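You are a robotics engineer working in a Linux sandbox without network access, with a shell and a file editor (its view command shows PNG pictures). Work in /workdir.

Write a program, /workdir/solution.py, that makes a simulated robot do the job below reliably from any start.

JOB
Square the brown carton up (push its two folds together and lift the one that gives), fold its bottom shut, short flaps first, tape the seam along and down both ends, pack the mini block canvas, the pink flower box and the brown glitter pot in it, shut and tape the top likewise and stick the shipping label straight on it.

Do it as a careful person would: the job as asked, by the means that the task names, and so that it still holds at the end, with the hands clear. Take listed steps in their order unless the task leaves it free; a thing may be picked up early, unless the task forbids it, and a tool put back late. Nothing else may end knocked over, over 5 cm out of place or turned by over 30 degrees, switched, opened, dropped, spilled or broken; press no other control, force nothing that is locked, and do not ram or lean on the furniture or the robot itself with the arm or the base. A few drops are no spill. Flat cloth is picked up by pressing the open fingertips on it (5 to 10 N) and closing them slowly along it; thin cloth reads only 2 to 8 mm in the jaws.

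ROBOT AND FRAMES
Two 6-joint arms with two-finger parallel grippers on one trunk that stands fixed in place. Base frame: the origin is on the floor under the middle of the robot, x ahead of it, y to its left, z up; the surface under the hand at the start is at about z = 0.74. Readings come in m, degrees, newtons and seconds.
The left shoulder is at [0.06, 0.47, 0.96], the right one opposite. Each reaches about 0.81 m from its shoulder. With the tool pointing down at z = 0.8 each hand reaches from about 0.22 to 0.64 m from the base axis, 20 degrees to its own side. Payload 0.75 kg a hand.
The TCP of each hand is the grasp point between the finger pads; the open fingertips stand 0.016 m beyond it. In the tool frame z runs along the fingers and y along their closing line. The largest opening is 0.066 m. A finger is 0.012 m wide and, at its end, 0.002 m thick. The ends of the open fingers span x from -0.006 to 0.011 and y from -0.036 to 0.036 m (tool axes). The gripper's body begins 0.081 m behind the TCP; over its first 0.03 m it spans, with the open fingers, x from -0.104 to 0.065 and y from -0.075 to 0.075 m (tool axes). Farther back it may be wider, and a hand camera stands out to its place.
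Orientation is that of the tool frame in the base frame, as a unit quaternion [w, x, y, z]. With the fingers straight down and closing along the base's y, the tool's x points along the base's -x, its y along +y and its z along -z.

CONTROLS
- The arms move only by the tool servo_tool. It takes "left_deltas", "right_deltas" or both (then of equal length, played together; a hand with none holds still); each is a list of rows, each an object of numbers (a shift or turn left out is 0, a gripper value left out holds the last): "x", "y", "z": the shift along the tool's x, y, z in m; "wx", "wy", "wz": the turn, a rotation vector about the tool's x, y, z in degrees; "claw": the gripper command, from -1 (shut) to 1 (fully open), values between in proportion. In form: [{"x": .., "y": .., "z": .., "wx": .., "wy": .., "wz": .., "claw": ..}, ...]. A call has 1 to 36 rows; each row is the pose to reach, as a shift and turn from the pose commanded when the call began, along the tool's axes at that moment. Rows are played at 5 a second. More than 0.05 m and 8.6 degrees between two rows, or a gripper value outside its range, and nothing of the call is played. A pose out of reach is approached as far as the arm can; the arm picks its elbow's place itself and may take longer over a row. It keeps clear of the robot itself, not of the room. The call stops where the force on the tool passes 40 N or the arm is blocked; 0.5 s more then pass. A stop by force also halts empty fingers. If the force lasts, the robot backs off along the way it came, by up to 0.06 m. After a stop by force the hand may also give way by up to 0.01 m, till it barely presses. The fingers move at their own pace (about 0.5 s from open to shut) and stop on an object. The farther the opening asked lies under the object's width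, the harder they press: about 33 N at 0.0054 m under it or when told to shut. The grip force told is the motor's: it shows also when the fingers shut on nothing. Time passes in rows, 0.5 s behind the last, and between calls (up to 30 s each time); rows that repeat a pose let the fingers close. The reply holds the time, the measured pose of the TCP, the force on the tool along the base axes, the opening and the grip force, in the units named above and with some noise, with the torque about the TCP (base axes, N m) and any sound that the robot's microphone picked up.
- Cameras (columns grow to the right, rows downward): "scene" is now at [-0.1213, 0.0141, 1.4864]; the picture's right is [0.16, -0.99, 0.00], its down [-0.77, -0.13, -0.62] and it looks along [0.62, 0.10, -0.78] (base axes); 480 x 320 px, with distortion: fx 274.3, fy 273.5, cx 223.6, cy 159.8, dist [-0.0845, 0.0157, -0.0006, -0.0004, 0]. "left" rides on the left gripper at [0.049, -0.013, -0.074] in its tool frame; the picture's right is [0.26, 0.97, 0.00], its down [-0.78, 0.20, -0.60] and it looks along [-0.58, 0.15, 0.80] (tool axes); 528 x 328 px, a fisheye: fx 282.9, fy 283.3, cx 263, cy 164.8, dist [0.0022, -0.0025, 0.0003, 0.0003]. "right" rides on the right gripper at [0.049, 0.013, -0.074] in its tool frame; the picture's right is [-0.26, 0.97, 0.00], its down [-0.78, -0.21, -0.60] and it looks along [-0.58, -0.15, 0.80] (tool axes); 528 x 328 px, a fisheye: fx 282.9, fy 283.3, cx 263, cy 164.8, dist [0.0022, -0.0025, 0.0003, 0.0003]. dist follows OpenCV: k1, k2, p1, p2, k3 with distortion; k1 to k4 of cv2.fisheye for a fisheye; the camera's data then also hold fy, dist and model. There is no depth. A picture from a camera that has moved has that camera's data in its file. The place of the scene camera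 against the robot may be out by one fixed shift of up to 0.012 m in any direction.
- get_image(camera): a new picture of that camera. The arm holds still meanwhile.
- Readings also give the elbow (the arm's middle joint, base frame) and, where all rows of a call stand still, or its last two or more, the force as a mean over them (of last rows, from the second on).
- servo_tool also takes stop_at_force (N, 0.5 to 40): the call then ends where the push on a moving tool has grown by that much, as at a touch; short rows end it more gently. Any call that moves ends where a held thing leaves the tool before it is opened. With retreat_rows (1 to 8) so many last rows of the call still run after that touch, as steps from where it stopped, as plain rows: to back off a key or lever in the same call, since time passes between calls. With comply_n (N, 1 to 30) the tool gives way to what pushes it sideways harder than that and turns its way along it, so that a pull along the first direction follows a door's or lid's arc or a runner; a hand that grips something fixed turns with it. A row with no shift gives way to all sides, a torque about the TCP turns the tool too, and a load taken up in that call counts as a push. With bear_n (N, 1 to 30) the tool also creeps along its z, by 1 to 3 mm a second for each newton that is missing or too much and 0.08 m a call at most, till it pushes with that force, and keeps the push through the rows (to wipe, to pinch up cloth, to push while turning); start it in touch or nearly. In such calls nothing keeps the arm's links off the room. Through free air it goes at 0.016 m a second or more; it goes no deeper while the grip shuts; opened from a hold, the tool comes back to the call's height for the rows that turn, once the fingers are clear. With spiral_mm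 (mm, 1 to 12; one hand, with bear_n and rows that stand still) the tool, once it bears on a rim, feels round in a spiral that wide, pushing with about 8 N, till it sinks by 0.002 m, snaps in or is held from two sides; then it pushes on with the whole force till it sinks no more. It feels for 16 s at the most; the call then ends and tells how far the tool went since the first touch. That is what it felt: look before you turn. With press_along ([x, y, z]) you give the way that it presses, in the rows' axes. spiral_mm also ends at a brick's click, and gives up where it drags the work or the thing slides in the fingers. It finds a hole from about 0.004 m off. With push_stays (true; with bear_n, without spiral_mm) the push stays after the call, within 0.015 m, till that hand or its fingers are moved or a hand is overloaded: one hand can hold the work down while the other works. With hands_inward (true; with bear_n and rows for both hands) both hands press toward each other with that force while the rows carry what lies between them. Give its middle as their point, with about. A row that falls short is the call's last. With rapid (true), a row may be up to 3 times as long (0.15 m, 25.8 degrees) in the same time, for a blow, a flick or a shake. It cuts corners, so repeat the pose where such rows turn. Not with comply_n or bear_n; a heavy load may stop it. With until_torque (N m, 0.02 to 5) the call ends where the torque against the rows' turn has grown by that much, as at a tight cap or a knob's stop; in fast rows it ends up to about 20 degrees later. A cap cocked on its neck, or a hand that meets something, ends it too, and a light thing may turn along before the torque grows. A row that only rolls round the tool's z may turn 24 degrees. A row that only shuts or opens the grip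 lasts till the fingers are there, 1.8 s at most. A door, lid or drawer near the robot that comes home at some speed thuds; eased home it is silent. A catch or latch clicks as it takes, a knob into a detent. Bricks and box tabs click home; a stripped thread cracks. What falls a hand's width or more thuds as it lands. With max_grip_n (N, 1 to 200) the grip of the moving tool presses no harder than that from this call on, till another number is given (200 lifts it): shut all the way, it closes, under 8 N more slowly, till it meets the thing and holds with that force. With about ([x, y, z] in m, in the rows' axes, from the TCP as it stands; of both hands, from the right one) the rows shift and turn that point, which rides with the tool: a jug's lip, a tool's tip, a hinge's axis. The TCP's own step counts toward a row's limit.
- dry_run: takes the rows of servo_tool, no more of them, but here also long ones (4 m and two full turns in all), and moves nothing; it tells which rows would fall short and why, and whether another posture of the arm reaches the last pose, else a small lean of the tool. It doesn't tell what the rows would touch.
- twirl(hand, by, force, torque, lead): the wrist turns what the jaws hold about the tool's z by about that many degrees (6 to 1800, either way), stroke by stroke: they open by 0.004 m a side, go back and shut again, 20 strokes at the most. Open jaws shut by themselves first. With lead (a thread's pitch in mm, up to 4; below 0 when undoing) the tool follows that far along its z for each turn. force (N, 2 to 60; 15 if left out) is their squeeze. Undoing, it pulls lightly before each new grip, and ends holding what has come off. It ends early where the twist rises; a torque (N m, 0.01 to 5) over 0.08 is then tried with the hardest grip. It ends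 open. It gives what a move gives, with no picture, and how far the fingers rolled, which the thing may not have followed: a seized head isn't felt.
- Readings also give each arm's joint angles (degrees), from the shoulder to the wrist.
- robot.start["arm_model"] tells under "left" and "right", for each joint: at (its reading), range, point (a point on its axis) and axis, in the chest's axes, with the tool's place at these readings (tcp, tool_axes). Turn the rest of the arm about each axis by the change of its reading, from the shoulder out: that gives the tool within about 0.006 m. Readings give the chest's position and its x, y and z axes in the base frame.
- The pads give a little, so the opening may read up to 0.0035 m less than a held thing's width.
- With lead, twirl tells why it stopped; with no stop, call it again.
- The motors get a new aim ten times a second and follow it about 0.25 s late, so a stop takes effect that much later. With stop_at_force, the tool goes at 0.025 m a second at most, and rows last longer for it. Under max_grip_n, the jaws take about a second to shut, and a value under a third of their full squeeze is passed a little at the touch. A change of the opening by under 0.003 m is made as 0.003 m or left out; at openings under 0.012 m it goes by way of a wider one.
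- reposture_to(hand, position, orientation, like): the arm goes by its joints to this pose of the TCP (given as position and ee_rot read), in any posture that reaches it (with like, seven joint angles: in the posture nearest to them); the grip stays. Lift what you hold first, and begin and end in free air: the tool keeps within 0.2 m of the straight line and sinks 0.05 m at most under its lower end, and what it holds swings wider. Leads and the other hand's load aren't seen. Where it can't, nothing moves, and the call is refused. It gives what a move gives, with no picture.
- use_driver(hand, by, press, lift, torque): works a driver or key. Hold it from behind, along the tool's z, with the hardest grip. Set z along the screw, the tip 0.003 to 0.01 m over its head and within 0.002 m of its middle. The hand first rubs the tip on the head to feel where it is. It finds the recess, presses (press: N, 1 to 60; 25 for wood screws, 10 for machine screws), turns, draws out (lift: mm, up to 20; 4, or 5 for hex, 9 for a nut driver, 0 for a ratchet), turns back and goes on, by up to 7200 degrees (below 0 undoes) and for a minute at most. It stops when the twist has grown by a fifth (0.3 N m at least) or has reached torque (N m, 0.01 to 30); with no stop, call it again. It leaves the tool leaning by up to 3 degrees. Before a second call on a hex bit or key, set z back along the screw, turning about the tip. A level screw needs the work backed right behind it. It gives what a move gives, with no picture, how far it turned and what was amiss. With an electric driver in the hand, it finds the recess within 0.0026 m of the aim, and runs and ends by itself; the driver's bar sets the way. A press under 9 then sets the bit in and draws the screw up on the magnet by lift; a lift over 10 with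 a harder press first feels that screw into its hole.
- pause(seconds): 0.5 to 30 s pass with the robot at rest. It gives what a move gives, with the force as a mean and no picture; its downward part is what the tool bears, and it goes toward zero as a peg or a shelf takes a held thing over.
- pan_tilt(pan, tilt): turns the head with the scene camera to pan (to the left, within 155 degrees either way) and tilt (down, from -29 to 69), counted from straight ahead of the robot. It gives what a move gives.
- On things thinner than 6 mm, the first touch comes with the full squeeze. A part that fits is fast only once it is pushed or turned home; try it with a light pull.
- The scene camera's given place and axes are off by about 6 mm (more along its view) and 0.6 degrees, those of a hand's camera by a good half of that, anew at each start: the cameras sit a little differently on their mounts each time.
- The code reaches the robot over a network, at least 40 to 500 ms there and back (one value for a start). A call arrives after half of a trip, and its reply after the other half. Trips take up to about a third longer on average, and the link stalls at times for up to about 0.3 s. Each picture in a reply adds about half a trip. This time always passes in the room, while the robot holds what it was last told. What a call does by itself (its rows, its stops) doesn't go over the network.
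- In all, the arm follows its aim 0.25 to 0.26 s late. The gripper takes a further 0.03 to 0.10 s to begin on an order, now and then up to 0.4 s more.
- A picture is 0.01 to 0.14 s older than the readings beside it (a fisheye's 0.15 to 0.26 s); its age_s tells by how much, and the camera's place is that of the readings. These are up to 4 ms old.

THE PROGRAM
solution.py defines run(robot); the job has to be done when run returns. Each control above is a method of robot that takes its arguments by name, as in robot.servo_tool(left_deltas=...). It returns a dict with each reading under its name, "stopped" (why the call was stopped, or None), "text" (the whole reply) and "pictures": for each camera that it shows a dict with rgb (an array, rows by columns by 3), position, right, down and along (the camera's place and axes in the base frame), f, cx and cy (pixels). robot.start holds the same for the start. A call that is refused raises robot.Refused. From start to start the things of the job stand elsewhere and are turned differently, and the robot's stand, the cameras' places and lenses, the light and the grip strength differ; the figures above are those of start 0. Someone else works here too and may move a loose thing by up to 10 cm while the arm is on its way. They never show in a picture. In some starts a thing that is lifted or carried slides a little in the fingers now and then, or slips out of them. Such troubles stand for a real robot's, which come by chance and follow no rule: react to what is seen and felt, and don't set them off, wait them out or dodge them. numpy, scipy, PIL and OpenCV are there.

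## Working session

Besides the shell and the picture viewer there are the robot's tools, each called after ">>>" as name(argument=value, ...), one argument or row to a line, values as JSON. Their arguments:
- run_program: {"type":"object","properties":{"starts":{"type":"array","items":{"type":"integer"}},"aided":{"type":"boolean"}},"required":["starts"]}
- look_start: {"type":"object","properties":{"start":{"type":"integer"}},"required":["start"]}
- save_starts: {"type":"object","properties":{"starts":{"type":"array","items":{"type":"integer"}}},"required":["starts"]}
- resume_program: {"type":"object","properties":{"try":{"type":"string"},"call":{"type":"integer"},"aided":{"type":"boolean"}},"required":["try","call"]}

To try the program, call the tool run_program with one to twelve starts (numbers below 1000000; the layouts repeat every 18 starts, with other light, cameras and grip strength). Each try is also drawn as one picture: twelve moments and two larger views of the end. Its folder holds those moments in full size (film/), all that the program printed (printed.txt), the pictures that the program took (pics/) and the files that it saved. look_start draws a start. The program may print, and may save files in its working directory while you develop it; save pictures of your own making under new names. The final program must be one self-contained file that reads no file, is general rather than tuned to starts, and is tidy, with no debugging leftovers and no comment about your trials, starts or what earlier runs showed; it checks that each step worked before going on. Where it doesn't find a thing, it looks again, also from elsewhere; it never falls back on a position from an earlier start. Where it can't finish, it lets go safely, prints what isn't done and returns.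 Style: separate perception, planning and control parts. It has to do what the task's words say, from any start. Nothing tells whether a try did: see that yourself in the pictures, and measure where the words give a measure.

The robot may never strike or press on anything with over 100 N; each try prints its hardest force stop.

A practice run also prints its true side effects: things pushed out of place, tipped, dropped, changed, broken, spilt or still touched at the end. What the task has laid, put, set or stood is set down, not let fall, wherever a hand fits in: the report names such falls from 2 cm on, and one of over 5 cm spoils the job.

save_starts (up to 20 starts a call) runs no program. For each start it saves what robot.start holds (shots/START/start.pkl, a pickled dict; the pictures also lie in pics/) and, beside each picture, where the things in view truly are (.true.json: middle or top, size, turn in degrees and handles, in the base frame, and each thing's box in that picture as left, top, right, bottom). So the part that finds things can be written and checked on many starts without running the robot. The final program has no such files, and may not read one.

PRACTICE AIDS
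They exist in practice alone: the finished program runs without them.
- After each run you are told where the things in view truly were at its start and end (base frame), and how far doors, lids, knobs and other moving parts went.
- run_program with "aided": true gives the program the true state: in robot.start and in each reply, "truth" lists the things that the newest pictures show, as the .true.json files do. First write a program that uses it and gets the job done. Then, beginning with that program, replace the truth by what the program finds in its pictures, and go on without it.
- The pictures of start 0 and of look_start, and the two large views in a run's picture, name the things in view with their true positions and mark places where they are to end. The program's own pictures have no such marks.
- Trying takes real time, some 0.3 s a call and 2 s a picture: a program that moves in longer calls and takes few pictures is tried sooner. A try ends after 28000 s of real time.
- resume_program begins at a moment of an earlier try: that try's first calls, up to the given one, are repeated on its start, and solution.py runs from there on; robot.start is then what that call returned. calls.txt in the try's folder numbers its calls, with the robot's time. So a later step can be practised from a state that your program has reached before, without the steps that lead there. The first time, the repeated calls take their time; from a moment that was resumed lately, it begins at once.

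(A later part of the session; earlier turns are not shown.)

```bash
cd /workdir && cat src/job.py
```

```text
# ======================================================================================
# The job
# ======================================================================================

# Where each hand's camera looks at the flat carton from, and how the hand is rolled, to show the errors of all joints.
CALIBRATION_EYES = {
    "right": [((0.27, -0.40, 1.03), 60), ((0.25, -0.32, 0.98), -60), ((0.24, -0.16, 0.99), 60), ((0.48, -0.21, 1.0), 30),
              ((0.45, -0.15, 1.04), -30), ((0.33, -0.25, 1.1), 0), ((0.42, -0.45, 0.98), 0), ((0.46, -0.45, 0.93), -60)],
    "left": [((0.32, 0.15, 0.99), -60), ((0.39, 0.09, 1.06), -60), ((0.23, 0.04, 1.0), -60), ((0.24, 0.01, 1.03), 60),
             ((0.34, 0.05, 1.0), 0), ((0.51, 0.10, 0.99), 30), ((0.42, 0.10, 0.95), -30), ((0.30, 0.10, 1.12), 90)]}
MIDDLE = vec(0.48, -0.15, TABLE)
TRIES = 5
MISHAPS = Trouble, ValueError, LookupError, cv2.error  # the latter come of pictures that show nothing to work on


class Worker:
    """Looks for things, and takes the hands along plans."""

    def __init__(self, robot):
        self.bot = Bot(robot)
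        self.planner = Planner(self.bot.arms)
        self.table, self.head, self.things = {}, np.zeros(6), {}

    @property
    def carton(self):
        return self.things[CARTON]

    def note(self, name, thing):
        self.things[name] = thing
        self.planner.things[name] = thing.blocks()
        return thing

    def shot(self, camera):
        view = self.bot.picture(camera)
        if camera in HANDS:
            return Shot(view.on_arm(self.bot.arms[camera]), self.table[camera])
        arms = [self.planner.body(hand, self.bot.posture(hand), self.bot.gap(hand)) for hand in HANDS]
        return Shot(view.moved(self.head), self.table[camera], arms)

    def spot(self, name, shot, span=0.12, turn=24):
        """The thing if the shot shows it, else None."""
        thing, score = locate(shot, self.things[name], span, turn)
        return self.note(name, thing) if score > 0.3 else None

    def find(self, name, span=0.12, turn=24):
        """Looks for a thing with the head, then with the hands out of the way, then with the hands' cameras."""
        if self.spot(name, self.shot("scene"), span, turn):
            return self.things[name]
        self.park()
        if self.spot(name, self.shot("scene"), max(span, 0.3), 90):
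            return self.things[name]
        for hand, x in itertools.product(HANDS, (0.3, 0.45)):
            pose = looking(hand, vec(x, 0.3 * SIDE[hand] - 0.1, 1.12), at_height(self.things[name].p, TABLE))
            if hand in self.table and self.planner.worth([leg(**{hand: pose})]) > 0:
                self.go(hand, [pose])
                found = self.spot(name, self.shot(hand), 0.25, 90)
                self.park(hand)
                if found:
                    return found
        raise Trouble(f"the {name} is nowhere to be seen")

    def sure(self, thing, *rivals):
        """How far the head's picture shows a thing rather than any of its rivals."""
        shot = self.shot("scene").masked(thing.colour)
        return min(favours(shot, thing, rival) for rival in rivals)

    def recognise(self, *cartons):
        """Looks which of these the carton is like now."""
        shot = self.shot("scene")
        self.note(CARTON, max((locate(shot, carton, 0.12, 24) for carton in cartons), key=lambda found: found[1])[0])

    def back_off(self, hand, *offsets):
        """Shifts a hand as far as it reaches."""
        with contextlib.suppress(Trouble):
            self.bot.shift(hand, *offsets, step=0.015)

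    def lift_out(self):
        """If the right hand reaches down into the carton, takes it straight up out of it."""
        aim, box = self.bot.aim("right"), self.carton.blocks()[0]
        if aim.R[2, 2] < -0.85 and box.distance(aim.p[None])[0] < 0:
            if not len(self.planner.load["right"]):
                self.bot.grip("right", OPEN)
            self.back_off("right", Z * (corners(box)[:, 2].max() + 0.06 - aim.p[2]))

    def let_go(self):
        """Takes the empty hands off whatever they touch, and parks them."""
        hands = [hand for hand in HANDS if not len(self.planner.load[hand])]
        for hand in hands:
            if self.planner.clearance(hand, [self.bot.posture(hand)], OPEN) < 0.015:
                back = -self.bot.aim(hand).R[:, 2] * 0.03
                self.back_off(hand, back + Z * 0.005, back + Z * 0.06)
        self.park(*hands)

    def go(self, hand, poses):
        """Takes the hand round all things to the first of the poses, in a posture that suits the others too."""
        bot, planner = self.bot, self.planner
        end, gap = planner.track(hand, poses, bot.posture(hand)).joints[0], poses[0].gap
        other = planner.body(OTHER[hand], bot.posture(OTHER[hand]), OPEN)
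        for _ in range(5 if bot.arms[hand].margin(end) > -2 else 0):
            why = bot.travel(hand, planner.route(hand, bot.posture(hand), end, OPEN if gap is None else gap, other), gap)
            if not why and np.abs(bot.readings(hand) + bot.arms[hand].offset - end).max() < 8:
                return
            bot.resync(hand)
            if not bot.now["stopped"] and planner.clearance(hand, [bot.posture(hand), end], OPEN) > 0.06:
                with contextlib.suppress(Trouble):
                    bot.swing_to(hand, end)
        raise Trouble(f"the {hand} hand does not get to {np.round(poses[0].p, 2)}")

    def park(self, *hands):
        for hand in hands or HANDS:
            if np.linalg.norm(self.bot.aim(hand).p - HOME[hand].p) > 0.01:
                self.go(hand, [HOME[hand]])

    def approach(self, plan):
        for hand, poses in joined(plan).items():
            self.go(hand, poses)

    def follow(self, plan, **options):
        """Takes the hands through the legs of a plan."""
        for ways, pace in plan:
            why = self.bot.move(**ways, **pace, **options)
            if why:
                raise Trouble(f"a hand was stopped ({why})")

    def choose(self, options, make, ignore=()):
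        """The plan for the best of the options."""
        value, arguments = self.planner.best(options, make, ignore)
        if value < -0.5:
            raise Trouble("the hands have no room or no reach for it")
        return arguments

    def begin(self, name, make):
        """Brings the hands to the start of the plan make(thing), and returns the plan unless the thing has moved meanwhile."""
        for _ in range(4):
            old = self.find(name)
            self.approach(make(old))
            thing = self.spot(name, self.shot("scene")) or old
            if moved(old, thing) < 0.012:
                return make(thing)
            self.park()
        raise Trouble(f"the {name} keeps moving")


class Job(Worker):
    """The steps of the job; each ends with a check that it has worked."""

    def __init__(self, robot):
        super().__init__(robot)
        self.slip = self.gun_home = self.taken = self.label_skew = None
        self.failures, self.gape, self.drift, self.pry = 0, 0.0, 0.0, 0.0

    def attempt(self, step, *arguments):
        """Does a step, and again after a failure, from hands that are empty and clear."""
        for self.failures in range(TRIES):
            try:
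                return step(*arguments)
            except MISHAPS as trouble:
                last = trouble
                self.recover()
        raise last

    @property
    def aside(self):
        """Once a step has failed twice, it is aimed a little to either side."""
        return (0, 0, 0.007, -0.007, 0)[self.failures]

    def recover(self):
        for action in (self.withdraw_gun, self.lift_out, self.put_item_back, self.let_go, self.put_gun_back, self.park,
                       lambda: self.find(CARTON, 0.25, 56)):
            with contextlib.suppress(*MISHAPS):
                action()

    def look_round(self):
        """Finds the things on the table, and how the arms and the cameras are off."""
        self.bot.call("pan_tilt", pan=-10, tilt=48)
        self.planner.things["unseen"] = [Block.spanning((0.62, -1, 0), (1, 1, 1.0)), Block.spanning((0, -1, 0), (1, 1, 0.84))]
        self.park()
        self.table["scene"] = table_colour([self.bot.picture("scene")])
        self.things = {CARTON: Flat(MIDDLE, 90), GUN: Gun.lying(MIDDLE - Y * 0.33, 0),
                       LABEL: Label(at_height(MIDDLE + Y * 0.3, Label.FED), 0), LEAFLET: Leaflet(MIDDLE + X * 0.18, 0)}
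        self.things.update({name: Item(MIDDLE + Y * 0.25, 0, name) for name in ITEMS})
        self.spot(LEAFLET, self.shot("scene"), 0.22, 32)
        self.calibrate()
        shot = self.shot("scene")
        self.spot(LEAFLET, shot)
        for name in (GUN, LABEL) + ITEMS:
            if not self.spot(name, shot, 0.3, 90 if name in ITEMS else 60):
                self.find(name, 0.4, 90)
        del self.planner.things["unseen"]

    def calibrate(self):
        for _ in range(3):
            flat, views = self.find(CARTON, 0.26, 60), {hand: [] for hand in HANDS}
            for hand, eyes in CALIBRATION_EYES.items():
                for eye, roll in eyes:
                    pose = looking(hand, vec(*eye), flat.p, roll)
                    if self.planner.worth([leg(**{hand: pose})], ("unseen",)) > 0:
                        self.go(hand, [pose])
                        views[hand].append(self.bot.picture(hand))
                self.park(hand)
                self.table[hand] = table_colour(views[hand])
            scene = Shot(self.bot.picture("scene"), self.table["scene"])
            if moved(flat, self.find(CARTON)) < 0.005:
                arms, head, fit = calibrate(flat, scene, {hand: [Shot(v, self.table[hand]) for v in views[hand]] for hand in HANDS})
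                if fit > 0.55:
                    self.bot.arms.update(arms)
                    self.head = head
                    return
        raise Trouble("the cameras' pictures do not agree")

    def make_room(self):
        """Moves items that are in the way, and slides the flat carton to where both hands get at its folds."""
        for _ in range(4):
            flat = self.find(CARTON)
            goal, room = clearing(self.planner, flat, [self.find(name, turn=90) for name in ITEMS])
            blocking = [self.things[name] for name in ITEMS if leeway(self.things[name], *room) < 0.008]
            for item in sorted(blocking, key=lambda item: -item.p[1]):
                self.move_item("left", item.name, [(cost, p, yaw) for cost, p, yaw in OUT_OF_THE_WAY
                                                   if leeway(item._replace(p=p, yaw=yaw), *room) > 0.025])
            if moved(flat, goal) > 0.01:
                self.drag_carton(goal)
            elif not blocking:
                return

    def drag_carton(self, goal):
        """One hand hardly turns the carton as it slides it, so for a turn both take part if they can."""
        turn = abs(wrap(goal.yaw - self.carton.yaw))
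        options = [(lean / 100 + 0.5 * (turn > 12), lean, {"right": 0.0}) for lean in (0, 6, 12)]
        if turn > 12 and isinstance(self.carton, Flat):
            options += [(0, 12, {"left": spot, "right": spot - 0.23}) for spot in (0.13, 0.155)]
        how = self.choose(options, lambda *how: dragging(self.carton, goal, *how), (CARTON, "table"))
        self.follow(self.begin(CARTON, lambda carton: dragging(carton, goal, *how))[1:])
        self.note(CARTON, goal)
        self.park()
        self.find(CARTON)

    def take_item(self, hand, name, how_for):
        """Grips an item; how_for(item) tells how, and that is returned."""
        for _ in range(4):
            old = self.find(name, turn=90)
            how = how_for(old)
            self.approach(picking(hand, old, *how))
            item = self.spot(name, self.shot(hand), 0.035, 12)
            if item and moved(old, item) < 0.02:
                self.follow(picking(hand, item, *how)[1:])
                self.bot.grip(hand, 0.0, 7, 8)
                if self.holds(hand, item):
                    grasp = grasp_of(item, *how)._replace(gap=None)
                    self.taken = hand, item, grasp
                    self.planner.load[hand] = (corners(item.blocks()[0]) - grasp.p) @ grasp.R
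                    del self.planner.things[name]
                    return how
                self.release(hand)
            self.park(hand)
        raise Trouble(f"the {hand} hand gets no hold of the {name}")

    def holds(self, hand, item):
        return abs(self.bot.gap(hand) + 0.002 - item.size[1]) < 0.007

    def release(self, hand, rise=0.07):
        self.taken, self.planner.load[hand] = None, np.zeros((0, 3))
        self.bot.grip(hand, OPEN, 4)
        self.bot.shift(hand, Z * rise, step=0.018)

    def put_item_back(self):
        """If a hand was stopped with an item, sets that down where it was taken."""
        if self.taken:
            hand, item, grasp = self.taken
            if self.bot.gap(hand) > 0.02:
                self.go(hand, [shifted(grasp, Z * 0.048)])
                self.follow([leg(**{hand: grasp}, step=0.012, hold=2)])
            self.note(item.name, item)
            self.release(hand)

    def move_item(self, hand, name, places):
        goals = []

        def how_for(item):
            value, (goal, *how) = moving(self.planner, hand, item, places)
            if value < -0.5:
                raise Trouble(f"the {hand} hand has no room or no reach for the {name}")
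            goals.append(goal)
            return how

        how = self.take_item(hand, name, how_for)
        self.follow(carrying(hand, self.things[name], goals[-1], *how))
        self.note(name, goals[-1])
        self.release(hand)
        self.park(hand)

    def square(self):
        """Squares the carton up; if a try has left it partly open, it is first pressed flat again."""
        if self.gape:
            self.drag_carton(Flat(at_height(self.carton.p + Y * 0.03 * sin(self.carton.angle), TABLE), self.carton.yaw))
        self.make_room()
        options = [(abs(spot) * 3 + k / 10, spot, SQUARING_GOAL + by)
                   for spot in (0, 0.02, -0.02, 0.035, -0.035) for k, by in enumerate((ZERO, Y * 0.015, -Y * 0.012, -X * 0.015))]
        spot, goal = self.choose(options, lambda *how: squaring(self.carton, *how), ("table", CARTON))
        plan, flat = self.begin(CARTON, lambda flat: squaring(flat, spot, goal, gape=self.gape)), self.carton
        try:
            self.follow(plan[:1])
            lifts = [self.feel_table(hand, plan[1].ways[hand][0]) for hand in HANDS]
            self.open_up(flat, squaring(flat, spot, goal, lifts, self.gape)[2:])
            self.note(CARTON, Carton.opened(goal, 90, 88))
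        finally:
            self.let_go()
            self.recognise(flat, *(Carton.opened(goal, 90, angle) for angle in range(15, 101, 8)))
        if self.carton.angle < 68:
            raise Trouble("the carton does not stay square")

    def open_up(self, flat, plan):
        self.gape = 0.0025
< truncated lines 313-396 >
...(HANDS):
            if self.short_flaps()[side] < 90:
                self.follow(self.begin(CARTON, lambda carton: creasing(carton, SIDE[side]))[1:], despite=SPRINGING)
                self.note_short_flap(side, 96)
        self.park()
        carton, shot = self.find(CARTON), self.shot("scene")
        angles = [short_flap_angle(shot, carton, SIDE[side]) for side in HANDS]
        if min(angles) < 85 and self.failures < 2:
            self.note(CARTON, carton.folded("short", *angles))
            raise Trouble("a short flap does not stay folded")

    def fold_long_flaps(self):
        self.straighten(TAPING)
        self.follow(self.begin(CARTON, folding_long)[1:], despite=SPRINGING)
        carton = self.note(CARTON, self.carton.folded("long", 48, 48))
        self.park()
        if not self.stayed(carton) or self.sure(self.carton, self.carton.folded("long", 0, 48), self.carton.folded("long", 0, 0)) < 0:
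            self.note(CARTON, self.carton.folded("long", 0, 0))
            raise Trouble("the long flaps are not folded in")

    def hold_shut(self):
        self.follow(self.begin(CARTON, pressing_shut))
        if self.bot.where("left").p[2] - self.bot.aim("left").p[2] > 0.01:
            raise Trouble("the long flaps do not go down")
        self.note(CARTON, self.carton.folded("long", 90, 90))

    def carry_gun(self, slip):
        """Takes note of how the gun has slipped in the right hand, or with None that it has left it."""
        self.slip = slip
        if slip is None:
            self.bot.bear("right")
            self.planner.load["right"] = np.zeros((0, 3))
        else:
            held = Gun.held(*slip)
            self.bot.bear("right", Gun.WEIGHT, held.at(Gun.CENTRE), held.at(Gun.ROLLER))
            self.planner.load["right"] = np.vstack([block.points(0.03) for block in held.blocks()])
            self.planner.things.pop(GUN, None)

    def look_at_gun(self):
        """Looks how the gun lies in the hand."""
        self.carry_gun(gun_slip(self.shot("scene"), self.bot.where("right"), self.slip))

    def has_gun(self, shot):
        """Whether the gun lies in the hand so that it can be worked with."""
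        return self.slip[1] < 8 and seated(shot, self.bot.where("right"))

    def take_gun(self):
        for _ in range(5):
            old = self.find(GUN, turn=60)
            self.approach(taking_gun(old))
            gun = self.spot(GUN, self.shot("right"), 0.035, 12)
            if gun and moved(old, gun) < 0.02:
                self.gun_home = self.gun_home or gun
                gun = gun.nudged(gun.R[:, 0] * ((old.p - gun.p) @ gun.R[:, 0] / 2 + 0.003))
                self.follow(taking_gun(gun)[1:])
                self.bot.shift("right", Z * np.clip((self.bot.now["right_ft_force"][2] - 8) / 2500, 0, 0.003))
                self.bot.grip("right", 0.0, 4)
                self.carry_gun(np.zeros(3))
                stopped = self.bot.shift("right", Z * 0.035, step=0.012, hold=1)
                self.look_at_gun()
                if not stopped and self.slip[0] < 0.009 and self.has_gun(self.shot("right")):
                    return
                self.lay_gun(gun)
            self.park("right")
        raise Trouble("the right hand gets no hold of the tape gun")

    def lay_gun(self, place):
        if self.bot.gap("right") > 0.01:
            self.approach(laying_down(place, *self.slip))
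            self.look_at_gun()
            plan = laying_down(place, *self.slip)
            self.follow(plan[:2])
            self.carry_gun(None)
            self.follow(plan[2:], despite=SPRINGING)
            self.note(GUN, place)
        self.carry_gun(None)
        self.note(GUN, self.things[GUN])
        self.bot.grip("right", 0.053, 3)
        self.back_off("right", Z * 0.1)

    def withdraw_gun(self):
        """If the hand was stopped with the gun at the carton, takes it off so far that the tape tears; the other hand holds on."""
        if self.slip is not None:
            s, z = self.roller()
            if abs(s) < END + 0.04 and -0.08 < z < 0.03:
                if not self.bot.push["left"].any():
                    with contextlib.suppress(Trouble):
                        self.follow(pressing_corner(self.carton))
                out = self.carton.along * np.sign(s)
                for by in (out * 0.03 * (z < 0), Z * (max(0.0, -z) + 0.06), Z * 0.03 - out * 0.13):
                    self.back_off("right", by)

    def put_gun_back(self):
        """Lays the gun where it lay; while the carton has yet to be turned over, no nearer to it than leaves room for that."""
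        if self.slip is None:
            return
        aside = np.clip(self.gun_home.p[1] + 0.5, 0, 0.08) if self.carton.up == "bottom" else 0.0
        place = self.gun_home.nudged((0, -aside, 0))
        for _ in range(3):
            if self.slip is not None:
                self.lay_gun(place)
            self.park("right")
            gun = self.find(GUN, turn=60)
            if apart(gun.p, place.p) < 0.03 and abs(wrap(gun.yaw - place.yaw)) < 18:
                return
            self.take_gun()
        raise Trouble("the tape gun is not back in its place")

    def roll(self, places, step=0.006):
        """Takes the gun's roller through places; returns what was heard meanwhile."""
        self.bot.listen()
        aimed = self.carton._replace(p=self.carton.at(0, -self.drift, 0))
        self.follow([leg(right=[rolling(aimed, Gun.held(*self.slip, self.pry), *place) for place in places], step=step, turn=4, hold=2)])
        return self.bot.listen()

    def gun_at(self, pose):
        return Gun.held(*self.slip, self.pry).placed(pose.p, pose.R)

    def roller(self):
        """How far along the seam and above the lid the gun's roller is, going by the arm's readings."""
        p = self.gun_at(self.bot.where("right")).at(Gun.ROLLER) - self.carton.at(0, 0, LID)
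        return p @ self.carton.along, p[2]

    def steer(self):
        """Looks how far across the seam the roller is from where it is aimed, to allow for that from now on."""
        shot = self.shot("right")
        if self.roller()[1] > 0 and not self.has_gun(shot):
            raise Trouble("the tape gun has slipped in the hand")
        aimed = (self.gun_at(self.bot.aim("right")).at(Gun.ROLLER) - self.carton.p) @ np.cross(self.carton.along, Z)
        seen = off_seam(shot, self.carton, self.gun_at(self.bot.where("right")))
        self.drift += np.clip(seen - aimed - self.drift, -0.012, 0.012)

    def roll_up(self):
        """Rolls up the right end step by step. Where the gun gives, the hand follows up to keep its push."""
        heard = ""
        for s, *rest in TAPE_WAY["touch"] + TAPE_WAY["climb"]:
            heard += self.roll([(s + np.clip(ROLLED + self.roller()[0] - 0.008, 0, 0.008), *rest)])
        return heard

    def roll_down(self):
        """Rolls down the left end step by step. Where the gun pries the jaws, the hand rolls against it to keep its push.

        That is done again until tape is heard to come off all the way, and from lower if the roller hung on the edge.
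        """
        options = [(0, 18), (0.1, 22), (0.3, 26), (0.5, 30), (0.8, 34)]
        way = descent(*self.choose(options, lambda tilt: taping(self.carton, self.slip, tilt), (CARTON,)))
        top = 0.0
        for again in range(4):
            if again:
                self.roll([(way[0][0], self.roller()[1], *way[0][2:])])
            places = [(s, min(z, top), *rest) for s, z, *rest in way]
            self.roll(places[:3])
            heard = ""
            for place in places[3:]:
                self.pry = np.clip(self.pry + np.clip((ROLLED - self.roller()[0]) / 0.0016, -2, 6), 0, MOST_PRY)
                heard += self.roll([place])
            if self.roller()[1] > -0.033:
                top = places[2][1] - 0.007
            elif again and "rip" in heard:
                return
            self.steer()

    def lay_tape(self):
        """Rolls tape up the right end, along the seam and down the left end, while the left hand holds the carton."""
        if not self.stayed(self.carton):
            raise Trouble("the carton has moved under the hand")
        self.approach(taping(self.carton, self.slip))
        self.pry = self.drift = 0.0
        self.roll(TAPE_WAY["hover"], 0.015)
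        self.look_at_gun()
        self.steer()
        self.roll(TAPE_WAY["come"], 0.015)
        heard = self.roll_up()
        if (self.bot.where("right").p - self.bot.aim("right").p) @ self.carton.along > 0.025:
            raise Trouble("the carton gives way to the tape gun")
        if "rip" not in heard + self.roll(TAPE_WAY["mount"]):
            raise Trouble("the tape does not stick")
        self.bot.shift("left", Z * 0.03 + self.carton.along * 0.015, step=0.01)
        self.follow([leg(left=holding_corner(self.carton, 0.03))])
        for place in TAPE_WAY["cross"]:
            self.steer()
            self.roll([place])
        self.look_at_gun()
        self.follow(pressing_corner(self.carton))
        self.steer()
        self.roll(TAPE_WAY["round"])
        self.roll_down()
        self.cut_tape()
        self.back_off("left", Z * 0.025 + self.carton.along * 0.02)
        self.park("left")

    def cut_tape(self):
        """Raises the gun's handle until its blade is heard to cut, and takes the gun away."""
        with contextlib.suppress(Trouble):
            for place in TAPE_WAY["cut"]:
                if "snap" in self.roll([place]):
                    break
        self.pry = 0.0
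        self.roll(TAPE_WAY["leave"], 0.015)

    def is_taped(self):
        """Whether the flaps stay shut, and tape shows all along the seam and on both ends."""
        carton, across = self.find(CARTON), np.cross(self.carton.along, Z)
        shot = self.shot("scene")
        found = [taped(shot, np.array([carton.at(s, 0, LID) for s in np.linspace(-0.1, 0.1, 11)]), across)]
        for hand in HANDS:
            options = [(abs(far - 0.14) + abs(high - 0.06), far, high) for far in (0.14, 0.11, 0.17) for high in (0.06, 0.1, 0.14)]
            self.approach(at_tails(carton, hand, *self.choose(options, lambda *how: at_tails(carton, hand, *how))))
            tail = np.array([carton.at(SIDE[hand] * END, 0, LID - z) for z in np.arange(0.012, 0.08, 0.006)])
            found.append(taped(self.shot(hand), tail, across))
            self.park(hand)
        length = 7 if self.failures < 2 else 5
        return found[0].min() > 0.2 and all(tail[:2].min() > 0.35 and tail[:length].min() > 0.13 for tail in found[1:])

    def tape(self):
        self.straighten(TAPING)
        self.hold_shut()
        self.take_gun()
        self.lay_tape()
        self.put_gun_back()
        if not self.is_taped():
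            raise Trouble("the tape is not all on")

    def is_packed(self, name):
        """Whether the right hand's camera sees an item in the carton."""
        carton = self.find(CARTON)
        self.approach(over_opening(carton))
        shown = area_inside(self.shot("right"), carton, self.things[name].colour)
        self.park("right")
        return shown > 0.0018

    def pack(self, name):
        """The left hand passes an item on by way of the table, and the right one sets it into the carton."""
        def how_for(item):
            turn = 15 - item.yaw if item.round else 180 * round((15 - item.yaw) / 180)
            return self.choose([(0, turn, STOWING_LEAN)], lambda *how: picking("right", item, *how), ITEMS)

        if self.failures and self.is_packed(name):
            self.planner.things.pop(name, None)
            return
        self.straighten(PACKING)
        for other in ITEMS:
            if other != name and other in self.planner.things and nearness(self.find(other, turn=90).blocks(), RELAY_ROOM) < 0:
                self.move_item("left", other, OUT_OF_THE_WAY)
        self.move_item("left", name, relays(self.planner, self.things[name]))
        self.take_item("right", name, how_for)
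        start = self.bot.aim("right")
        self.follow([leg(right=shifted(start, Z * 0.04), step=0.012),
                     leg(right=start._replace(p=at_height(start.p, self.carton.p[2] + LEGS + 0.06)))])
        plan = stowing(self.find(CARTON), self.things[name], self.aside)
        self.follow(plan)
        self.release("right", (plan[0].ways["right"][0].p - self.bot.aim("right").p)[2])
        if not self.is_packed(name):
            raise Trouble(f"the {name} is not seen in the carton")

    def take_label(self):
        self.straighten(LABELLING)
        label = self.find(LABEL)
        skew, = self.choose([(k / 10, -7.5 * k) for k in range(6)], lambda skew: taking_label(label, skew), (LABEL,))
        plan = self.begin(LABEL, lambda label: taking_label(label, skew))
        self.follow(plan[1:3])
        self.bot.grip("left", 0.0, 4)
        self.follow(plan[3:], despite=SPRINGING)
        if locate(self.shot("scene"), self.things[LABEL], 0.02, 8)[1] > 0.3:
            raise Trouble("the label is still on its feeder")
        self.label_skew, hand = skew, self.bot.aim("left")
        self.planner.load["left"] = np.array([heading(label.yaw) * far + heading(label.yaw + 90) * side - Z * sag for side in (-0.04, 0.04)
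                                              for far, sag in ((0.05, 0.03), (0.1, 0.0), (0.08, 0.07))]) @ hand.R

    def stick_label(self):
        if self.label_skew is not None:
            plan = self.begin(CARTON, lambda carton: labelling(label_on(carton), self.label_skew))
            self.label_skew, self.planner.load["left"] = None, np.zeros((0, 3))
            self.follow(plan, despite=SPRINGING)
        self.park()
        carton = self.find(CARTON)
        self.note(LABEL, label_on(carton))
        label = self.spot(LABEL, self.shot("scene"), 0.04, 20)
        if not label or abs(wrap(label.yaw - carton.yaw)) > 6:
            raise Trouble("the label is not seen straight on the carton")

    def steps(self):
        """Each step: what it is called, its method and its arguments."""
        def shutting(end):
            return [(f"fold the short {end} flaps", self.fold_short_flaps), (f"fold the long {end} flaps", self.fold_long_flaps),
                    (f"tape the {end}", self.tape)]

        return [("find the things", self.look_round), ("square the carton up", self.square),
                ("stand it bottom up", self.turn_up, "bottom"), *shutting("bottom"), ("turn it over", self.turn_up, "top"),
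                *((f"pack the {name}", self.pack, name) for name in ITEMS), *shutting("top"),
                ("take the label", self.take_label), ("stick the label on", self.stick_label)]


def run(robot):
    job = Job(robot)
    steps = job.steps()
    for k, (_, *step) in enumerate(steps):
        try:
            job.attempt(*step)
        except MISHAPS as trouble:
            print(f"Stopped, because {trouble}. Not done: " + ", ".join(words for words, *_ in steps[k:]) + ".")
            return
    print("The job is done.")
```

```bash
cd /workdir && sed -n 311,398p src/job.py
```

```text
    def open_up(self, flat, plan):
        self.gape = 0.0025
        try:
            self.follow(plan[:3], despite=STRAINING)
            if self.sure(Carton.opened(flat.fold, flat.yaw, 30), tilted(flat, 12)) < 0:
                raise Trouble("the right fold does not give")
            self.follow(plan[3:], despite=STRAINING)
        except Trouble:
            self.back_off("left", Z * 0.005, heading(flat.yaw) * 0.04 + Z * 0.05)
            self.follow(unhooking(self.bot.aim("right"), flat.yaw))
            raise

    def feel_table(self, hand, pose):
        """How much higher than reckoned the table is for a hand that should just touch it in this pose."""
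        self.follow([leg(**{hand: shifted(pose, Z * 0.01)}, step=0.012, hold=2)])
        force = self.bot.now[hand + "_ft_force"][2]
        for z in np.arange(0.006, -0.012, -0.002):
            self.follow([leg(**{hand: shifted(pose, Z * z)}, hold=1)])
            rise = self.bot.now[hand + "_ft_force"][2] - max(force, 3)
            if rise > 7:
                return max(self.bot.where(hand).p[2] - pose.p[2], z + rise / 4500)
        raise Trouble(f"the {hand} hand does not feel the table")

    def shift_carton(self, up, site, least=-0.5):
        """Lifts the carton by its ends and sets it down at a site, with that side up; not if that is worth less than least."""
        carton = self.find(CARTON)
        value, (goal, *how) = best_hug(self.planner, carton, up, site)
        if value < least:
            return False
        plan = self.begin(CARTON, lambda carton: hugging(carton, goal, *how))
        try:
            self.follow(plan)
            self.note(CARTON, goal)
        finally:
            self.let_go()
            self.recognise(goal, carton._replace(angle=90))
        return True

    def turn_over(self):
        """Gives the carton a quarter turn; if the hands hardly reach for that, they first bring it to a better place."""
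        up = NEXT_UP[self.carton.up]
        site = LYING if up == "front" else FOLDING
        if self.shift_carton(up, site, 0.2):
            return
        if up == "front":
            self.shift_carton("bottom", FOLDING)
        elif apart(self.carton.p, LYING_SPOT) > 0.04:
            self.drag_carton(Carton.resting(LYING_SPOT, 92, self.carton.up, self.carton.angle, self.carton.flaps))
        if not self.shift_carton(up, site):
            raise Trouble("the hands have no room or no reach to turn the carton over")

    def turn_up(self, up):
        for _ in range(5):
            if self.carton.up != up:
                self.turn_over()
        if self.carton.up != up:
            raise Trouble("the carton does not turn over")

    def straighten(self, site):
        """Brings the carton to a site, unless it is near there and the hands reach all of the site's plans where it is."""
        carton = self.find(CARTON)
        if min(apart(carton.p, place) for place in site.places) > 0.04 or suitability(self.planner, carton, site) < 0.35:
            self.shift_carton(carton.up, site)

    def stayed(self, carton):
        """Whether the carton is still where it was, as it is if its flaps gave way to the hands."""
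        return moved(carton, self.find(CARTON)) < 0.03

    def short_flaps(self):
        return dict(zip(HANDS, self.carton.flaps[self.carton.upper, "short"]))

    def note_short_flap(self, side, angle):
        return self.note(CARTON, self.carton.folded("short", *{**self.short_flaps(), side: angle}.values()))

    def fold_short_flaps(self):
        """Pushes each short flap in and creases it, unless that has been done."""
        self.straighten(FOLDING)
        for side in HANDS:
            if self.short_flaps()[side] < 50:
                self.follow(self.begin(CARTON, lambda carton: folding_short(carton, side)), despite=SPRINGING)
                if not self.stayed(self.note_short_flap(side, 45)):
                    self.note_short_flap(side, 0)
                    raise Trouble(f"the {side} short flap does not give")
                self.note_short_flap(side, 55)
        self.park("left")
        for side in reversed(HANDS):
            if self.short_flaps()[side] < 90:
                self.follow(self.begin(CARTON, lambda carton: creasing(carton, SIDE[side]))[1:], despite=SPRINGING)
```

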